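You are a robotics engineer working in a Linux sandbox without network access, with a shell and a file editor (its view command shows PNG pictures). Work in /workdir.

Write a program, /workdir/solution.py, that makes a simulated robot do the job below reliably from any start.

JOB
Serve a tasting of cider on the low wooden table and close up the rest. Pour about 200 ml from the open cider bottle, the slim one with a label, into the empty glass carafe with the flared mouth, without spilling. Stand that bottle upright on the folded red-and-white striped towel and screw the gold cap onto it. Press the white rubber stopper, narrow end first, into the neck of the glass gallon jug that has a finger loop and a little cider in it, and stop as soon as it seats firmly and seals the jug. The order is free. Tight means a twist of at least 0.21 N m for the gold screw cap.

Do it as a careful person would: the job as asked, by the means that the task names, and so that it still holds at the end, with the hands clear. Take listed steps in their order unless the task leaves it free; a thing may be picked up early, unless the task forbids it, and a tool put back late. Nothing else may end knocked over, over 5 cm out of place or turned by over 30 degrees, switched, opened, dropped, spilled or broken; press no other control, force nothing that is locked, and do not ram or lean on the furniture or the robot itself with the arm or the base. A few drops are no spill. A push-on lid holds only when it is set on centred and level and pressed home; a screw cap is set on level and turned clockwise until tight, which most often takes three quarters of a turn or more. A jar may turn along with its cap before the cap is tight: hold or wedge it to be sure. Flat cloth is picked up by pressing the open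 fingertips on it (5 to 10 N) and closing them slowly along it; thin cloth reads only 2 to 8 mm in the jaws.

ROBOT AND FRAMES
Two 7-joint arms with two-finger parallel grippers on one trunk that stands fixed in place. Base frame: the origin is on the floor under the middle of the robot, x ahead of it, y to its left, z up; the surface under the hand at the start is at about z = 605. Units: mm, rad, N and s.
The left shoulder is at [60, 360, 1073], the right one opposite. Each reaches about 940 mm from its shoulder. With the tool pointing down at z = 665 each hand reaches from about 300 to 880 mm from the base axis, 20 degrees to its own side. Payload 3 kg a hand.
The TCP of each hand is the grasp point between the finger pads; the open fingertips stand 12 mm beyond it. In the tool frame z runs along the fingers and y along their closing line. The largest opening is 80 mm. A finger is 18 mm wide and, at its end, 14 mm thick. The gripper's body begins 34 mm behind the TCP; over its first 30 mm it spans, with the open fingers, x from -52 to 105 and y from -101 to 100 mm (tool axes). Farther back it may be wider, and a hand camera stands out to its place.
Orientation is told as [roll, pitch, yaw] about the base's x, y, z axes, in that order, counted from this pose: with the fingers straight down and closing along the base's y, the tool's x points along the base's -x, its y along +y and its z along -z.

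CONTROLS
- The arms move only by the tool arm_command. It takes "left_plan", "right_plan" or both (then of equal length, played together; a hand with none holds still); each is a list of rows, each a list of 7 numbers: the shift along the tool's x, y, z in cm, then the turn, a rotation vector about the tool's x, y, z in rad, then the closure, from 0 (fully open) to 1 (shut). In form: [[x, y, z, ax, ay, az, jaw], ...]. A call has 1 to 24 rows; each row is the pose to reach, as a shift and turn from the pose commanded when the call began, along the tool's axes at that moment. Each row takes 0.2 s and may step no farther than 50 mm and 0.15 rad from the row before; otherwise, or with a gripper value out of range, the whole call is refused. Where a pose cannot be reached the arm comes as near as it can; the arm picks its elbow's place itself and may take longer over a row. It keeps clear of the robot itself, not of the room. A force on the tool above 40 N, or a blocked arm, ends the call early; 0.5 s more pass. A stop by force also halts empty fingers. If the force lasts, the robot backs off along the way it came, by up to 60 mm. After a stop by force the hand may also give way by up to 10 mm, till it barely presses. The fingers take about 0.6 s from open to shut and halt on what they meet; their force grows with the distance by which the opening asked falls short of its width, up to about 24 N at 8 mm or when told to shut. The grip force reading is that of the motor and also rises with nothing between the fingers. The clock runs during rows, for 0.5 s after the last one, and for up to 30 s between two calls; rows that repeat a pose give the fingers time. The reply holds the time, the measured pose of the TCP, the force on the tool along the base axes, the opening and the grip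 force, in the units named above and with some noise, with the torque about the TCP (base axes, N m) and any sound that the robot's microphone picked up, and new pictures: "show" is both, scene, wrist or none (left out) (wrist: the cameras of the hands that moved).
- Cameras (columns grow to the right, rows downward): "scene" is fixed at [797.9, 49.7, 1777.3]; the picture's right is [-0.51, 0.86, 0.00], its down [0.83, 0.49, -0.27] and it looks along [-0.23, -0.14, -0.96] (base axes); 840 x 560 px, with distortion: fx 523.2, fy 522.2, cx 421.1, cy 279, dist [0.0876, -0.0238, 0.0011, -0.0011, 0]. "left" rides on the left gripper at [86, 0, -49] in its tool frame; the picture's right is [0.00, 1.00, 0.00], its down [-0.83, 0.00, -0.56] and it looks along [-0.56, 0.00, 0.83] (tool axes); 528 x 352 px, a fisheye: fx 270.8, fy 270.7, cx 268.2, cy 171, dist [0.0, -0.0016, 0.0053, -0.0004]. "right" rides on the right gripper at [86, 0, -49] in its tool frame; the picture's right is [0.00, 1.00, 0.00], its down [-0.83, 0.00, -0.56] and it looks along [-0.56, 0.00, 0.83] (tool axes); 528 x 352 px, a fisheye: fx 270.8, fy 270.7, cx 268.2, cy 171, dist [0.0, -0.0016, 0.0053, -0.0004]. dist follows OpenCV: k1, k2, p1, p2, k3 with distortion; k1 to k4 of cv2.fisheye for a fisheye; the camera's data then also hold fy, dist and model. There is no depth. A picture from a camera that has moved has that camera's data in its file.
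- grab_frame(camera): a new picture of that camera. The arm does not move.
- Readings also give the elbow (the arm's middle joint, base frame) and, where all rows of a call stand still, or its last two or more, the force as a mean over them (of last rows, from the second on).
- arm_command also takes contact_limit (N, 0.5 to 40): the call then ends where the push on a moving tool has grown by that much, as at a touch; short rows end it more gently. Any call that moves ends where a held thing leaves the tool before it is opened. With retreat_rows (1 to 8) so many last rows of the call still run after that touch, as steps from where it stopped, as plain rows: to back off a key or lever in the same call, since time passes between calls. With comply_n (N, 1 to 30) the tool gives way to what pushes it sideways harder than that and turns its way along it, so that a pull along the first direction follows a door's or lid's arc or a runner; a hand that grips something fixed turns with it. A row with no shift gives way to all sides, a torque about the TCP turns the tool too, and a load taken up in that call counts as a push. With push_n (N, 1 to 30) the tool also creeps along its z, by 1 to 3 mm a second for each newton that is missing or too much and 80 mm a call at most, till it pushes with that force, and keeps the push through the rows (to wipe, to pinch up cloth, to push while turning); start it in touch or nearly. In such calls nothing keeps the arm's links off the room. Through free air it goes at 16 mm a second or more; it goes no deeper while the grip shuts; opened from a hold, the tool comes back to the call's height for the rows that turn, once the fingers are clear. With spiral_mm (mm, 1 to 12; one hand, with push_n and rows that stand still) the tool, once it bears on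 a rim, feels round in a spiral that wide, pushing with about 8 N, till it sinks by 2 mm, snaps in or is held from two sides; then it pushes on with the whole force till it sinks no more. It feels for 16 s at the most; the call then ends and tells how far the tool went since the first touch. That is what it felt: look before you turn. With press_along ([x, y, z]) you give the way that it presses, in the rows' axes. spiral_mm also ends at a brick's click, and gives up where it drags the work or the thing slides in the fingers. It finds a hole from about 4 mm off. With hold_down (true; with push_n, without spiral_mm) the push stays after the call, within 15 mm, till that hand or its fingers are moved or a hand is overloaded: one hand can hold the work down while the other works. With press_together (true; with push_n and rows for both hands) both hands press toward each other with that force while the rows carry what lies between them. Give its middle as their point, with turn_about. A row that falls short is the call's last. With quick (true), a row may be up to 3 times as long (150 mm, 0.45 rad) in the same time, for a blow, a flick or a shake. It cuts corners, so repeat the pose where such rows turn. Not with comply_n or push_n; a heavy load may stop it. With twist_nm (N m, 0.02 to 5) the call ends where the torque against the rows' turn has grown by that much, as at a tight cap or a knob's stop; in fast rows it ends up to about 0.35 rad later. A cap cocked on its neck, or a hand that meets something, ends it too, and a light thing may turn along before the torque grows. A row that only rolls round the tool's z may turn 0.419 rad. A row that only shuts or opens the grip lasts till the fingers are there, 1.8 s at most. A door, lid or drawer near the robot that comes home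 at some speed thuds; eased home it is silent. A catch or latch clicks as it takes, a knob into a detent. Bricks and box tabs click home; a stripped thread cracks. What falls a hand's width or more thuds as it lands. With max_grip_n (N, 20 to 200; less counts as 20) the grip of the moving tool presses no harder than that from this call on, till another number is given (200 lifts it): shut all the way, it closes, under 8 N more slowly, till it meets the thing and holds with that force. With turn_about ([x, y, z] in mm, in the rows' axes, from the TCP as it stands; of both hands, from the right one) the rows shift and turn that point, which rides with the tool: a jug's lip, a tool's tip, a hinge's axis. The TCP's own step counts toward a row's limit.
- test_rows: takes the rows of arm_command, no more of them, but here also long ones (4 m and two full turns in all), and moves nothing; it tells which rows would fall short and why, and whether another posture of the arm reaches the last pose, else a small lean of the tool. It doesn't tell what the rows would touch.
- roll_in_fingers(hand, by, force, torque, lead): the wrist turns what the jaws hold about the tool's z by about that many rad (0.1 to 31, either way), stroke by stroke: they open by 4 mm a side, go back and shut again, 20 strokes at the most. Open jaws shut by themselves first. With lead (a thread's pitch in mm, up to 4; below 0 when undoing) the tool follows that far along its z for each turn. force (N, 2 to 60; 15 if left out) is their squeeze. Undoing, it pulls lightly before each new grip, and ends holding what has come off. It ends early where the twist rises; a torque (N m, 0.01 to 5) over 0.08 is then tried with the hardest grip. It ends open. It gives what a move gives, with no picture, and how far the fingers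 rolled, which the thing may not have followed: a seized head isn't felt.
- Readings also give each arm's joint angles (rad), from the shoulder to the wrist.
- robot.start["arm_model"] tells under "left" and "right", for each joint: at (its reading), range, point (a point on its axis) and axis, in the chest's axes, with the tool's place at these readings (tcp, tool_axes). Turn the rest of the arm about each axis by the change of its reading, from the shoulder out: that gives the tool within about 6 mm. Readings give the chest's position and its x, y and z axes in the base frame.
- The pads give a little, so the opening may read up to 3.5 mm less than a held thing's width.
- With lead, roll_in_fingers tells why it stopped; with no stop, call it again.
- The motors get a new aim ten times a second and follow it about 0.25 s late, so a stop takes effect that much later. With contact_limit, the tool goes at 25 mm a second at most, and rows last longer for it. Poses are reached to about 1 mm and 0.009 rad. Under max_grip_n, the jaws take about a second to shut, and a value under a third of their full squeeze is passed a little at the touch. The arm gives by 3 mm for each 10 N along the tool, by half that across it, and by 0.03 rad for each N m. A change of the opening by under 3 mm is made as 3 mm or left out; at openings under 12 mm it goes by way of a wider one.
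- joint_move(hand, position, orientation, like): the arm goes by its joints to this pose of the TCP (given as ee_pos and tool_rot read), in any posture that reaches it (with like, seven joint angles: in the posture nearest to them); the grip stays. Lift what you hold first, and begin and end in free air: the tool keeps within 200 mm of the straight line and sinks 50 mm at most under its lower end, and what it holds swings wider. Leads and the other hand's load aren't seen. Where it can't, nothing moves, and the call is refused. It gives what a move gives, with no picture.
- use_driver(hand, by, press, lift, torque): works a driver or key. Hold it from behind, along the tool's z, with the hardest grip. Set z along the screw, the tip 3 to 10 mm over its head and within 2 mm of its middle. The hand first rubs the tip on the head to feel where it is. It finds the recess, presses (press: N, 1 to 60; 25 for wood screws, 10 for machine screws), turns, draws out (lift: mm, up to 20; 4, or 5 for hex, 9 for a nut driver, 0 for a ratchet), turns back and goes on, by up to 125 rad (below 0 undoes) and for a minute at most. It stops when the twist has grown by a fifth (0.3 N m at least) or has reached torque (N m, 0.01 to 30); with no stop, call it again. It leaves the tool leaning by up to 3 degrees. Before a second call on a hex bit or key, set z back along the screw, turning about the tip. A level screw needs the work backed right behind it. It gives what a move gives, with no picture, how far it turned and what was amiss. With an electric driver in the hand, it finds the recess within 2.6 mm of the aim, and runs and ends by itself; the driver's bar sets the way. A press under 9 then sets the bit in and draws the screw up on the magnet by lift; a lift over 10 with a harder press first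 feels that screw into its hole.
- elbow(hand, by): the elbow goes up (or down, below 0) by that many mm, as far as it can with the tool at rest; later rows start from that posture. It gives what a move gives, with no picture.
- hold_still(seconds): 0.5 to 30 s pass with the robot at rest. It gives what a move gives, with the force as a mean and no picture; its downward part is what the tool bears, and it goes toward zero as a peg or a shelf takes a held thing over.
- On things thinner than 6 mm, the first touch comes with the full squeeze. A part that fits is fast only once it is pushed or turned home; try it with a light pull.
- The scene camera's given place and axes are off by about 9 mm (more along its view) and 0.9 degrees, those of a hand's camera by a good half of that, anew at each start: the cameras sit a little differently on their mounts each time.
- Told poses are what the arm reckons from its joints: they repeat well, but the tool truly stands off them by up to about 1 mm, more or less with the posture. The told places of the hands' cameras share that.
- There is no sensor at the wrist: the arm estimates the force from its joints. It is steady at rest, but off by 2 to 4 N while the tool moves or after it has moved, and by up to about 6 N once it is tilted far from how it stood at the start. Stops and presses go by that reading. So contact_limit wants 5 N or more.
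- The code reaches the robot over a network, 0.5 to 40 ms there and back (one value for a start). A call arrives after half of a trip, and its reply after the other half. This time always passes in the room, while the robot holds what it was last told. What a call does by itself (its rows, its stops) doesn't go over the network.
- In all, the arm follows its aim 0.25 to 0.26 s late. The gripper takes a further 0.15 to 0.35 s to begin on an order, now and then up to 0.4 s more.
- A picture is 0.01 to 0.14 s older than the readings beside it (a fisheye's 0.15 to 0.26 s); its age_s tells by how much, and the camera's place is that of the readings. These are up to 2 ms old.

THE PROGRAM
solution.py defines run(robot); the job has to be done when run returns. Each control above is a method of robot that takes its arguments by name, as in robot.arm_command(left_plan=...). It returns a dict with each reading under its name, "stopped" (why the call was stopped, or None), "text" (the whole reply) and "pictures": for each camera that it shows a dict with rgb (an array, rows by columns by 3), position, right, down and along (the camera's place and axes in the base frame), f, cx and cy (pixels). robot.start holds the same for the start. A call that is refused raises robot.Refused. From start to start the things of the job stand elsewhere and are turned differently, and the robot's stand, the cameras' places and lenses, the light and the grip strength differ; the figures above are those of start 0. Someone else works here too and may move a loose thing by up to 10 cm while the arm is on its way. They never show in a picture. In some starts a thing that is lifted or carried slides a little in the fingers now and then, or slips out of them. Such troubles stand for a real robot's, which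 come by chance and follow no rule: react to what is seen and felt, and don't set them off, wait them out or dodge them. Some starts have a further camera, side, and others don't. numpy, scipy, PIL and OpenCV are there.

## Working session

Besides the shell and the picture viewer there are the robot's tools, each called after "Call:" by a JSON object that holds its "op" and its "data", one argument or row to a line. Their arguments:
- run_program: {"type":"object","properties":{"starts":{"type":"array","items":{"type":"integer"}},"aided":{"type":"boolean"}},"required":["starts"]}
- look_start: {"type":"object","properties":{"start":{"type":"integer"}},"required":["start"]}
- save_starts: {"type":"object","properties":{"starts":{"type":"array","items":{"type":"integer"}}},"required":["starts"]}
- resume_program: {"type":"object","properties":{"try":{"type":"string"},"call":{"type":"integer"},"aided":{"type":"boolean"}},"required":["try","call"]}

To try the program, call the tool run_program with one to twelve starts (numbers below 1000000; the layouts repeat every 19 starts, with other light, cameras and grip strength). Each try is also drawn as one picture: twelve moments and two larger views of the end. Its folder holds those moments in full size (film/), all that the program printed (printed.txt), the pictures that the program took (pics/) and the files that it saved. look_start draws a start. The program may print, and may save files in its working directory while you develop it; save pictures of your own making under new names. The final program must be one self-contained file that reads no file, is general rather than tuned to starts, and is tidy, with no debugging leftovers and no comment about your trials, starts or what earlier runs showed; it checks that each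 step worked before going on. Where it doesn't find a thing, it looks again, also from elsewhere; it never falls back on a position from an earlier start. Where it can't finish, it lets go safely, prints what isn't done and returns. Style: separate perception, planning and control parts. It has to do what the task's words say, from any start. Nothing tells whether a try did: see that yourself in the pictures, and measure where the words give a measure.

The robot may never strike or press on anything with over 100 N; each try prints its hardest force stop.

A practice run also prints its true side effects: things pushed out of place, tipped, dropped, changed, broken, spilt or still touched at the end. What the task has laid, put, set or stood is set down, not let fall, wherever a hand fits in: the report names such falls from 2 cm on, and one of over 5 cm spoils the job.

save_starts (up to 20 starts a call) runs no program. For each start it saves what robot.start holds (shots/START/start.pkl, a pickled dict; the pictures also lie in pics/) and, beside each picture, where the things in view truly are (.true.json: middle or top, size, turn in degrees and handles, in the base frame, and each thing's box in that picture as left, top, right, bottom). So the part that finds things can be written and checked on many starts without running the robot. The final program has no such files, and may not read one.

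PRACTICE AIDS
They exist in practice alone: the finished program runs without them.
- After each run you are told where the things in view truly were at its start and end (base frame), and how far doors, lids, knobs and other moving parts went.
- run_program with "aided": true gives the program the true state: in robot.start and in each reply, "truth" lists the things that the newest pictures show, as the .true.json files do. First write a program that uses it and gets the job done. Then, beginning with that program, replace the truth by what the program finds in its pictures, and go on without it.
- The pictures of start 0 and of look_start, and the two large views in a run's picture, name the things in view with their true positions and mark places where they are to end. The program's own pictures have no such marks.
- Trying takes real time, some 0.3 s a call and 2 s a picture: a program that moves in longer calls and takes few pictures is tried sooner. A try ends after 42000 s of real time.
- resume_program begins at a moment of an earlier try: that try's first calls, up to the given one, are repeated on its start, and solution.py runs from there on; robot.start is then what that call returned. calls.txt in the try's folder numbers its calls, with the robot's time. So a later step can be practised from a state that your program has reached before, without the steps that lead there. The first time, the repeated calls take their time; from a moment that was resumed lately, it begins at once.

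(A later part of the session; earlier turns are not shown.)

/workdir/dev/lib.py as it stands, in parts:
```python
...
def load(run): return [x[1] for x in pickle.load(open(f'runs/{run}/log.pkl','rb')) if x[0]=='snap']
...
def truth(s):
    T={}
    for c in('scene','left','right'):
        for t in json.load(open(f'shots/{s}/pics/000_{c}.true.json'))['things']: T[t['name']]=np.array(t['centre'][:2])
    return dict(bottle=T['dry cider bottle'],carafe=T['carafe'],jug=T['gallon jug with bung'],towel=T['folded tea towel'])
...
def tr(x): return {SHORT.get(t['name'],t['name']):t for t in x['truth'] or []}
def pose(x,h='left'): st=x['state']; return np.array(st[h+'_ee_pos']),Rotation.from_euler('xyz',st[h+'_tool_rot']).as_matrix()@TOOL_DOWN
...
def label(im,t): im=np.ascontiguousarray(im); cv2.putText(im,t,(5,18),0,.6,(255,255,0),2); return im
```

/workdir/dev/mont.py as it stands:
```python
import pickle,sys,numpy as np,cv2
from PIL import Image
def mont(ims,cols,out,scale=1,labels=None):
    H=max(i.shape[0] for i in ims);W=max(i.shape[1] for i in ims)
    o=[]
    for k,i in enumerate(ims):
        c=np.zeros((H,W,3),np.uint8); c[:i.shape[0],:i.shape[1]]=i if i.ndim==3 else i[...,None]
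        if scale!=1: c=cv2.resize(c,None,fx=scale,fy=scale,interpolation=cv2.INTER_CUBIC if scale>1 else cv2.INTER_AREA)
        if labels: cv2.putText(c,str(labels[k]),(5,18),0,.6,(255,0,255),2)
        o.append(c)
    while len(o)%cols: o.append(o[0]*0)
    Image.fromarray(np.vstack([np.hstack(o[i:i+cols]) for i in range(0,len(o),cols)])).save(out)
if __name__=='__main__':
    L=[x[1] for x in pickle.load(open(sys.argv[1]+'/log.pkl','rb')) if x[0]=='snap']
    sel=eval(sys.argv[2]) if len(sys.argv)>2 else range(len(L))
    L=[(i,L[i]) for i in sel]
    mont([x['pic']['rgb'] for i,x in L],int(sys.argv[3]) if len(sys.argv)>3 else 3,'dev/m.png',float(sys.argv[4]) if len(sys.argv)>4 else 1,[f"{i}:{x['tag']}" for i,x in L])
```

```bash
cd /workdir && python3 - <<'E'
import sys; sys.path.insert(0,'dev')
from lib import *
X=load('012_start16')
ims=[label(cv2.resize(X[i]['pic']['rgb'],None,fx=1.3,fy=1.3),str(i)) for i in (3,10,17,24,32,38)]
mont(ims,3,'dev/m.png')
x=X[20]; print(x.keys(),x['pic']['position'],x['pic']['along'],pose(x),tr(x).get('carafe'))
E
tail -40 runs/012_start16/solution.py; cat runs/012_start16/printed.txt | tail -20
```

```text
dict_keys(['tag', 'cam', 'pic', 'truth', 'state']) [ 399.2 -322.7  767.8] [ 0.48  0.83 -0.3 ] (array([412.8,  -1. , 872.8]), array([[-0.98,  0.09, -0.17],
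       [ 0.17, -0.01, -0.99],
       [-0.09, -1.  , -0.  ]])) {'name': 'carafe', 'centre': [566.0, -33.0, 730.0], 'size': [98.0, 98.0, 250.0], 'yaw': -166.0, 'tilt': 0, 'foot_top_z': [605.0, 855.0]}
                                                          orientation=attitude.tolist(), like=q.tolist())
                except self.robot.Refused as refusal:
                    raise Trouble(f"the {hand} arm could not change its posture") from refusal
                if self.readings["stopped"]:
                    raise Trouble(f"the {hand} arm met something on its way")


import pickle,time
np.set_printoptions(precision=2,suppress=True,linewidth=200)
LOG=[]
def snap(rig,c,tag):
    rep=rig.robot.grab_frame(camera=c); LOG.append(('snap',dict(tag=tag,cam=c,pic=dict(rep['pictures'][c]),truth=rep.get('truth'),state={k:v for k,v in rig.readings.items() if k not in('pictures','truth')}))); return rep
def save(): pickle.dump(LOG,open('log.pkl','wb'))
def extra(rig): return [l[:90] for l in rig.readings['text'].split('\n') if not l.startswith(('left','right','chest','clock'))]
def mk(rig,h,places,load=NO_LOAD):
    o='left' if h=='right' else 'right'; X,r=rig.arms[o].balls(rig.posture(o))
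    return Planner(rig.arms[h],rig.posture(h),places,(X[0],r),load)
def enter(rig,h,pl,ch,cost=None):
    ch=pl.ranked(ch,cost)
    for i in range(min(len(ch),12)):
        path=pl.joint_path(ch.first[i])
        if path is not None:
            print('enter',ch.option[i],ch.room[i].round(),ch.play[i].round(2),ch.first[i],len(path)); rig.swing(h,path); print('  off',rig.posture(h)-ch.first[i]); return ch.option[i]
    raise Trouble('no path')
def resumed(robot,closure):
    if 'arm_model' not in robot.start:
        robot.start['arm_model']=ARM_MODEL
    rig=Rig(robot); rig.closure.update(closure); return rig
ARM_MODEL={'left': {'at': [0.05184, -0.20996, -0.03421, 2.03767, -0.00733, 1.31406, 0.02077], 'range': [[-2.86234, 2.86234], [-1.72788, 1.72788], [-2.86234, 2.86234], [0.10472, 3.03687], [-2.86234, 2.86234], [-0.57596, 3.12414], [-3.64774, 2.07694]], 'point': [[60.0, 360.0, 0.0], [60.0, 360.0, 0.0], [-5.8, 363.4, 309.1], [74.9, 362.0, 326.2], [467.2, 354.7, 308.4], [467.2, 354.7, 308.4], [555.1, 352.9, 201.4]], 'axis': [[0.0, 0.0, -1.0], [0.0518, 0.9987, 0.0], [0.2081, -0.0108, -0.978], [0.0185, 0.9998, -0.0071], [-0.9669, 0.0197, 0.2542], [0.0203, 0.9998, 0.0], [0.0004, 0.0, 1.0]], 'slides': [False, False, False, False, False, False, False], 'tcp': [555.1, 352.9, 101.4], 'tool_axes': [[-1.0, -0.0004, 0.0004], [-0.0004, 1.0, 0.0], [-0.0004, 0.0, -1.0]]}, 'right': {'at': [0.28728, -0.25395, 0.13631, 2.26422, 0.03875, 1.13115, 0.40369], 'range': [[-2.86234, 2.86234], [-1.72788, 1.72788], [-2.86234, 2.86234], [0.10472, 3.03687], [-2.86234, 2.86234], [-0.57596, 3.12414], [-3.64774, 2.07694]], 'point': [[60.0, -360.0, 0.0], [60.0, -360.0, 0.0], [-16.1, -382.5, 305.9], [56.6, -349.3, 326.4], [407.1, -196.4, 236.9], [407.1, -196.4, 236.9], [487.8, -161.9, 129.7]], 'axis':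 [[0.0, 0.0, 1.0], [-0.2834, 0.959, 0.0], [-0.2409, -0.0712, 0.9679], [-0.407, 0.9128, -0.0342], [0.8316, 0.3548, -0.4272], [-0.392, 0.92, 0.0008], [-0.0019, 0.0001, -1.0]], 'slides': [False, False, False, False, False, False, False], 'tcp': [487.6, -161.9, 29.7], 'tool_axes': [[-1.0, 0.0008, 0.0019], [0.0008, 1.0, 0.0001], [-0.0019, 0.0001, -1.0]]}}
def run(robot):
    try: go(robot)
    finally: save()
def go(robot):
    print(list(robot.start.keys()))
    rig=resumed(robot,{'left':1.0}); A=np.array
    C=A([566,-33.]); yaw=np.radians(-100); way=-1.
    for n in [81,81,82,82,82,83,83,83,83,84,84,84,84,84,84,85,85,85,85,85,85,85,85,86,86,86,86,86,86,86,86,87,87,87,87,87,87,87,87]:
        rig.glide('left',[pouring_pose(C,yaw,way,np.radians(n))],spin=.1)
        r=snap(rig,'right',f'p{n}'); print(n,rig.readings['clock'],np.degrees(np.arccos(-rig.pose('left')[1][2,0])).round(2),rig.force('left'),rig.torque('left'),extra(rig),rig.heard())
    rig.go('left',tilting_route(C,yaw,way,np.radians(87),0),speed=80,spin=.3); rig.rest(2); snap(rig,'right','done'); print('w',rig.opening('left'),rig.force('left'),rig.torque('left'))
85 74.9 84.9 [  0.    0.5 -10.3] [ 0.08 -0.1  -0.13] [] 
85 75.7 85.02 [-0.4  0.1 -9.8] [ 0.13 -0.05 -0.03] [] 
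85 76.4 85.02 [-0.1 -0.5 -9.3] [ 0.21 -0.11 -0.06] [] 
86 77.1 86.22 [ 0.9  0.5 -9.2] [ 0.25 -0.15 -0.15] [] 
86 77.8 85.93 [ 0.5  0.8 -9.1] [ 0.26 -0.23 -0.14] [] 
86 78.5 85.99 [ 1.5  0.2 -9.3] [ 0.3  -0.2  -0.17] [] 
86 79.2 86.1 [  1.2  -0.5 -10.3] [ 0.35 -0.11 -0.17] [] 
86 80.0 85.82 [ 0.7 -0.4 -9.5] [ 0.36 -0.18 -0.16] [] 
86 80.7 85.87 [  0.2  -0.3 -10.4] [ 0.17 -0.12 -0.03] [] 
86 81.4 86.1 [ 0.5 -0.3 -9.2] [ 0.14 -0.23 -0.03] [] 
86 82.2 86.22 [ 0.3 -0.3 -7.8] [ 0.18 -0.19 -0.1 ] [] 
87 82.9 86.91 [ 0.   0.4 -9. ] [ 0.1  -0.23 -0.14] [] 
87 83.7 86.96 [-0.3  1.  -9.3] [-0.02 -0.24 -0.05] [] 
87 84.4 86.96 [ 0.1  0.5 -8.3] [ 0.2  -0.24 -0.12] [] 
87 85.1 87.19 [ 1.3 -1.  -9.1] [ 0.07 -0.3  -0.25] [] 
87 85.8 86.91 [ 2.3 -1.  -7.6] [ 0.18 -0.31 -0.37] [] 
87 86.5 87.02 [-0.2 -1.5 -8.6] [ 0.23 -0.31 -0.04] [] 
87 87.3 86.79 [ 0.   0.5 -8.6] [ 0.24 -0.39  0.01] [] 
87 88.0 87.02 [ 0.4 -0.4 -8.7] [ 0.24 -0.28 -0.15] [] 
w 72.2 [ 0.8  0.7 -8.2] [ 0.19 -0.15 -0.14]
```

View /workdir/dev/m.png

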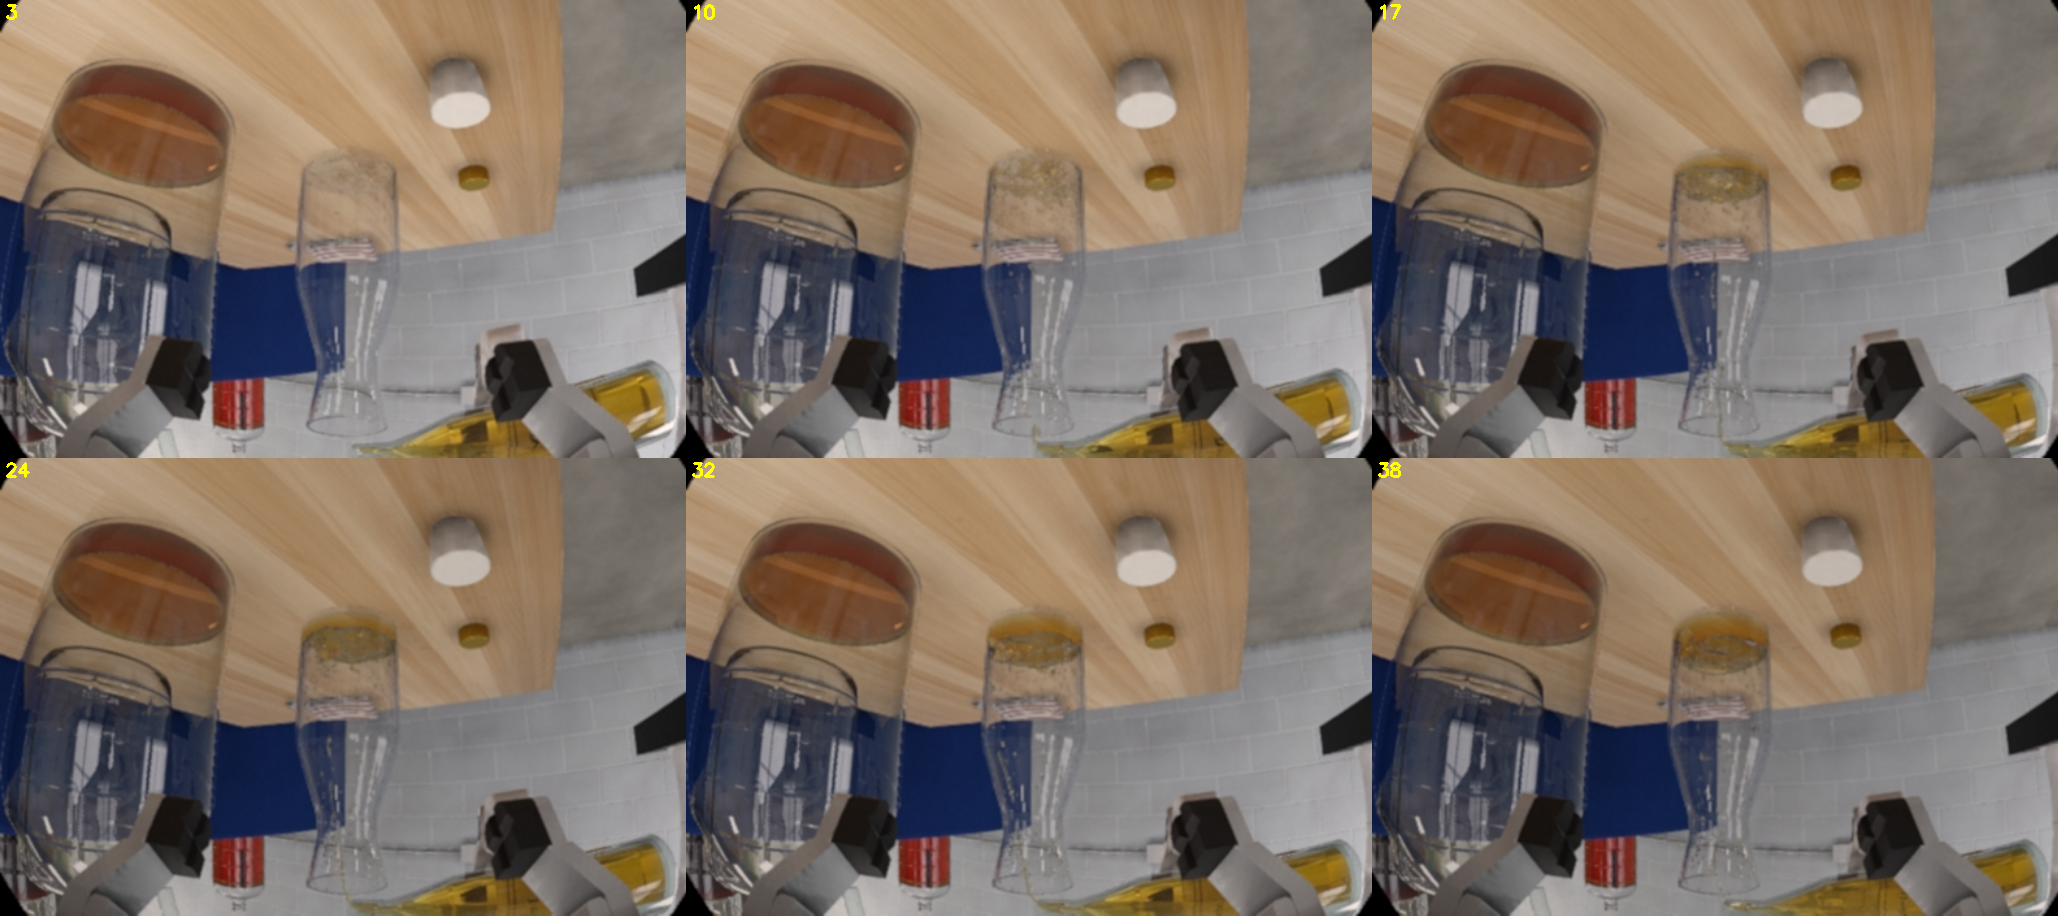

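```bash
cd /workdir && python3 - <<'E'
import sys; sys.path.insert(0,'dev')
from lib import *
for r in ('018_start100','018_start101','018_start102','018_start103'):
    X=load(r)
    print(r,[(x['gripped'].get('left'),x['state']['left_grip_force'],x['state']['left_grip_width']) for x in X if x['gripped'].get('left')][::9],[(x['gripped'].get('right'),x['state']['right_grip_force']) for x in X if x['gripped'].get('right')][::5])
for s in range(19): print(s,{k:v.tolist() for k,v in truth(s).items()})
E
grep -h -E "roll_in|snap|set_on_mouth" runs/018_start10*/printed.txt | cut -c1-260
```

```text
018_start100 [('bottle', 30.2, 73.7), ('bottle', 30.3, 73.7), ('bottle', 30.1, 73.7), ('bottle', 30.0, 73.7)] [('stopper', 30.1), ('stopper', 29.7), ('cap', 29.7)]
018_start101 [('bottle', 32.9, 73.6), ('bottle', 33.1, 73.5), ('bottle', 33.3, 73.7), ('bottle', 31.8, 73.4)] [('stopper', 33.4), ('stopper', 33.0), ('cap', 33.1)]
018_start102 [('bottle', 31.8, 73.2), ('bottle', 32.3, 73.2), ('bottle', 31.7, 72.8), ('bottle', 31.9, 72.8)] [('stopper', 32.1), ('stopper', 32.3), ('cap', 31.9)]
018_start103 [('bottle', 42.3, 73.5), ('bottle', 41.9, 73.5), ('bottle', 42.4, 73.5), ('bottle', 42.2, 73.5)] [('stopper', 42.2), ('stopper', 42.1), ('cap', 41.9)]
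0 {'bottle': [743.0, 27.0], 'carafe': [627.0, -2.0], 'jug': [466.0, -342.0], 'towel': [810.0, 210.0]}
1 {'bottle': [569.0, -49.0], 'carafe': [734.0, -54.0], 'jug': [441.0, -334.0], 'towel': [737.0, 258.0]}
2 {'bottle': [483.0, 158.0], 'carafe': [718.0, 41.0], 'jug': [683.0, -247.0], 'towel': [802.0, 236.0]}
3 {'bottle': [610.0, 247.0], 'carafe': [637.0, -90.0], 'jug': [648.0, -347.0], 'towel': [836.0, 193.0]}
4 {'bottle': [562.0, 260.0], 'carafe': [654.0, -3.0], 'jug': [685.0, -188.0], 'towel': [842.0, 209.0]}
5 {'bottle': [370.0, 182.0], 'carafe': [669.0, 16.0], 'jug': [393.0, -252.0], 'towel': [815.0, 231.0]}
6 {'bottle': [522.0, -32.0], 'carafe': [564.0, -144.0], 'jug': [549.0, -337.0], 'towel': [595.0, 116.0]}
7 {'bottle': [528.0, 143.0], 'carafe': [544.0, 9.0], 'jug': [399.0, -299.0], 'towel': [808.0, 183.0]}
8 {'bottle': [524.0, 179.0], 'carafe': [654.0, -63.0], 'jug': [719.0, -329.0], 'towel': [775.0, 272.0]}
9 {'bottle': [406.0, 62.0], 'carafe': [655.0, -104.0], 'jug': [620.0, -404.0], 'towel': [778.0, 193.0]}
10 {'bottle': [468.0, 199.0], 'carafe': [572.0, 57.0], 'jug': [614.0, -291.0], 'towel': [786.0, 260.0]}
11 {'bottle': [436.0, 132.0], 'carafe': [557.0, -63.0], 'jug': [503.0, -257.0], 'towel': [715.0, 235.0]}
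12 {'bottle': [600.0, 53.0], 'carafe': [726.0, -8.0], 'jug': [666.0, -247.0], 'towel': [765.0, 173.0]}
13 {'bottle': [419.0, 205.0], 'carafe': [578.0, 87.0], 'jug': [547.0, -111.0], 'towel': [702.0, 287.0]}
14 {'bottle': [429.0, 114.0], 'carafe': [724.0, -47.0], 'jug': [550.0, -264.0], 'towel': [662.0, 164.0]}
15 {'bottle': [583.0, 283.0], 'carafe': [601.0, -10.0], 'jug': [497.0, -324.0], 'towel': [808.0, 172.0]}
16 {'bottle': [573.0, 240.0], 'carafe': [566.0, -33.0], 'jug': [656.0, -215.0], 'towel': [754.0, 259.0]}
17 {'bottle': [352.0, 158.0], 'carafe': [512.0, 45.0], 'jug': [558.0, -287.0], 'towel': [712.0, 236.0]}
18 {'bottle': [560.0, 209.0], 'carafe': [627.0, 10.0], 'jug': [626.0, -306.0], 'towel': [762.0, 210.0]}
[ 130.6 #85] arm_command glide<set_on_mouth<stopper_jug STOP stopped in row 6 (right hand): the force on the tool changed by as much as was asked; the commanded pose now l HEARD None [ 557.   345.1 1123.7] [ 393.  -251.3  926.9] {}
[ 130.6 #86] set_on_mouth  cpu 0.9
[ 146.2 #101] arm_command stopper_jug STOP  HEARD snap [ 556.5  345.2 1123.9] [ 393.2 -250.3  943. ] {}
[ 300.9 #214] arm_command glide<set_on_mouth<cap_bottle STOP stopped in row 10 (right hand): the force on the tool changed by as much as was asked; the commanded pose now  HEARD None [558.8 135.7 735. ] [561.  130.  898.7] {}
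[ 305.0 #215] arm_command set_on_mouth<cap_bottle STOP stopped in row 5 (right hand): it sank and bears again, or is held from two sides; the commanded pose is now t HEARD None [558.7 135.9 735. ] [559.6 131.9 889. ] {}
[ 305.0 #216] set_on_mouth  cpu 0.9
[ 332.5 #217] roll_in_fingers cap_bottle STOP the twist at the wrist rose to the torque asked for HEARD None [558.6 136.1 735. ] [559.8 132.9 886.1] {'fingers rolled': 4.538, 'strokes': 4}
[ 114.3 #66] arm_command glide<set_on_mouth<stopper_jug STOP stopped in row 19 (right hand): the force on the tool changed by as much as was asked; the commanded pose now  HEARD None [ 557.1  345.2 1123.6] [ 549.6 -337.5  926. ] {}
[ 114.3 #67] set_on_mouth  cpu 1.0
[ 130.9 #83] arm_command stopper_jug STOP  HEARD snap [ 556.8  345.6 1123.9] [ 549.8 -336.9  942.9] {}
[ 275.1 #188] arm_command glide<set_on_mouth<cap_bottle STOP stopped in row 9 (right hand): the force on the tool changed by as much as was asked; the commanded pose now l HEARD None [739.4 -44.9 755.6] [740.2 -48.6 899.9] {}
[ 292.8 #190] set_on_mouth  cpu 0.9
[ 320.5 #191] roll_in_fingers cap_bottle STOP the twist at the wrist rose to the torque asked for HEARD None [739.7 -44.7 755.3] [744.4 -49.3 886.8] {'fingers rolled': 4.485, 'strokes': 4}
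[ 111.3 #68] arm_command glide<set_on_mouth<stopper_jug STOP stopped in row 16 (right hand): the force on the tool changed by as much as was asked; the commanded pose now  HEARD None [ 557.3  345.3 1123.7] [ 399.1 -298.7  927.4] {}
[ 111.3 #69] set_on_mouth  cpu 1.1
[ 126.3 #83] arm_command stopper_jug STOP  HEARD snap [ 556.8  345.4 1123.9] [ 398.7 -299.6  942.5] {}
[ 282.0 #199] arm_command glide<set_on_mouth<cap_bottle STOP stopped in row 18 (right hand): the force on the tool changed by as much as was asked; the commanded pose now  HEARD None [606.5 136.1 734.7] [606.1 131.2 888.8] {}
[ 282.0 #200] set_on_mouth  cpu 0.9
[ 309.8 #201] roll_in_fingers cap_bottle STOP the twist at the wrist rose to the torque asked for HEARD None [606.4 136.1 734.7] [605.6 131.1 886. ] {'fingers rolled': 4.677, 'strokes': 4}
[  94.3 #55] TRUE carboy None -> [1017. -118.  819.] tilt 0 [605.0, 1033.0] tcp [ 558.  345. 1124.] [ 720. -330.  983.] view<review<set_on_mouth<stopper_jug
[ 111.5 #68] arm_command glide<set_on_mouth<stopper_jug STOP stopped in row 8 (right hand): the force on the tool changed by as much as was asked; the commanded pose now l HEARD None [ 557.5  345.2 1123.9] [ 719.5 -329.3  926.5] {}
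[ 111.5 #69] set_on_mouth  cpu 1.1
[ 128.1 #85] arm_command stopper_jug STOP  HEARD snap [ 556.8  345.4 1124.1] [ 720.  -329.6  942.2] {}
[ 252.3 #177] arm_command glide<set_on_mouth<cap_bottle STOP stopped in row 12 (right hand): the force on the tool changed by as much as was asked; the commanded pose now  HEARD None [560.8 135.6 734.9] [561.3 131.6 899.6] {}
[ 256.2 #178] arm_command set_on_mouth<cap_bottle STOP stopped in row 5 (right hand): it sank and bears again, or is held from two sides; the commanded pose is now t HEARD None [560.8 135.4 734.9] [559.8 129.5 889.8] {}
[ 256.2 #179] set_on_mouth  cpu 0.8
[ 283.1 #180] roll_in_fingers cap_bottle STOP the twist at the wrist rose to the torque asked for HEARD None [560.8 135.2 734.9] [560.4 129.8 886.8] {'fingers rolled': 4.643, 'strokes': 4}
```

```bash
cd /workdir && ls dev; cat dev/u9.py | head -40; python3 - <<'E'
import pickle
s=pickle.load(open('/workdir/shots/16/start.pkl','rb')); print({k:(v if k not in('pictures','arm_model','text') else '...') for k,v in s.items()})
E
```

```text
P0.pkl
P0_old.pkl
P1.pkl
P1_old.pkl
acc.pkl
base.py
cal.pkl
calib.py
cam.py
det.pkl
det.py
dry.py
exp1.py
exp2.py
exp3.py
exp4.py
exp5.py
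exp6.py
exp_common.py
fing.pkl
fing.py
flow.npy
hook.py
kin.py
lib.py
m.png
m2.png
mont.py
plan0.py
runs
scene0.png
scene1.png
scene2.png
scene3.png
scene4.png
sheet.py
shots
t1.py
t10.py
t11.py
t12.py
t13.py
t14.py
t15.py
t2.py
t3.py
t4.py
t5.py
t6.py
t7.py
t8.py
t9.py
u1.py
u2.py
u3.py
u4.py
u5.py
u5b.py
u6.py
u7.py
u8.py
u9.py
v1.py
v2.py
v3.py
v4.py
v5.py
v6.py
v7.py
v8.py
v9.py
w1.py
w2.py
x1.py
x2.py
from lib import *
PP={**pickle.load(open('dev/P0.pkl','rb')),**pickle.load(open('dev/P1.pkl','rb'))}
H=HOLDS['bottle']; LOAD=H.balls(SHAPES['bottle'])
for s in range(int(sys.argv[1]),19,2):
    P=PP[s]; P.pop('stopper'); X=[x for x in load(RUNS[s]) if x['tag'].startswith('sv')]
    qR=np.array(X[0]['state']['right_joint angles']); qL=np.array(X[-1]['state']['left_joint angles']); t=time.time()
    other=ARMS['right'].body(qR); pl=Planner(ARMS['left'],qL,P,other); rest={k:v for k,v in P.items() if k!='bottle'}; p2=Planner(ARMS['left'],qL,rest,other,LOAD)
    g=plan_bottle_grasp(pl,P['bottle']); g=g.take(np.arange(min(len(g),16)))
    f,route,yaw,way=plan_pour(p2,g,P['carafe'],H); o=f.option[0]; t1=time.time()-t
    c=p2.following(g.fork(36).take([o]),route); c.room[:]=c.play[:]=np.inf
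    sp=area_grid((430,700,-60,240),50.).reshape(-1,2); sp=sp[apart_from(sp,rest,90)]; t=time.time()
    f2,r2,feet,y2=plan_standing(p2,c,sp,605,H); t2=time.time()-t
    c=f2.take(np.arange(min(8,len(f2)))); c=p2.following(c,[r2[-1]]); t=time.time()
    f3,r3,feet3,y3=plan_standing(p2,c,[P['towel']],622,H,('towel',),True)
    print(s,len(g),'grasp',np.degrees(YAWS[g.option[o//36]]).round(),g.room[o//36].round(),'pour',len(f),np.degrees(yaw[o]).round(),way[o],f.room[0].round(),f.play[0].round(2),(route[0][0][o]-route[-1][0][o]).round(),round(t1,1),'| spot',len(f2),feet[f2.option[0]][:2],f2.room[0].round(),round(t2,1),'| towel',len(f3),np.degrees(y3[f3.option[0]]).round(),f3.room[0].round(),f3.play[0].round(2),round(time.time()-t,1),flush=True)
{'stopped': None, 'text': '...', 'clock': 0.0, 'left_ee_pos': [555.1, 352.8, 1174.5], 'left_tool_rot': [0.0, 0.0, 0.0], 'left_wrist_force': [0.0, 0.0, 0.0], 'left_ft_torque': [0.0, 0.0, 0.0], 'left_grip_width': 79.9, 'left_grip_force': 0.1, 'left_joint angles': [0.052, -0.209, -0.035, 2.039, -0.007, 1.314, 0.021], 'left_elbow': [75.0, 362.1, 1399.0], 'right_ee_pos': [487.6, -162.0, 1102.7], 'right_tool_rot': [0.0, 0.002, -0.002], 'right_wrist_force': [0.0, 0.0, 0.0], 'right_ft_torque': [0.0, 0.0, 0.0], 'right_grip_width': 79.9, 'right_grip_force': 0.0, 'right_joint angles': [0.288, -0.255, 0.136, 2.264, 0.038, 1.131, 0.403], 'right_elbow': [56.0, -349.0, 1399.0], 'chest position': [-0.1, -0.2, 1072.9], 'chest axes': [[1.0, -0.0002, 0.0], [0.0002, 1.0, 0.0], [0.0, 0.0, 1.0]], 'pictures': '...', 'arm_model': '...'}
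```

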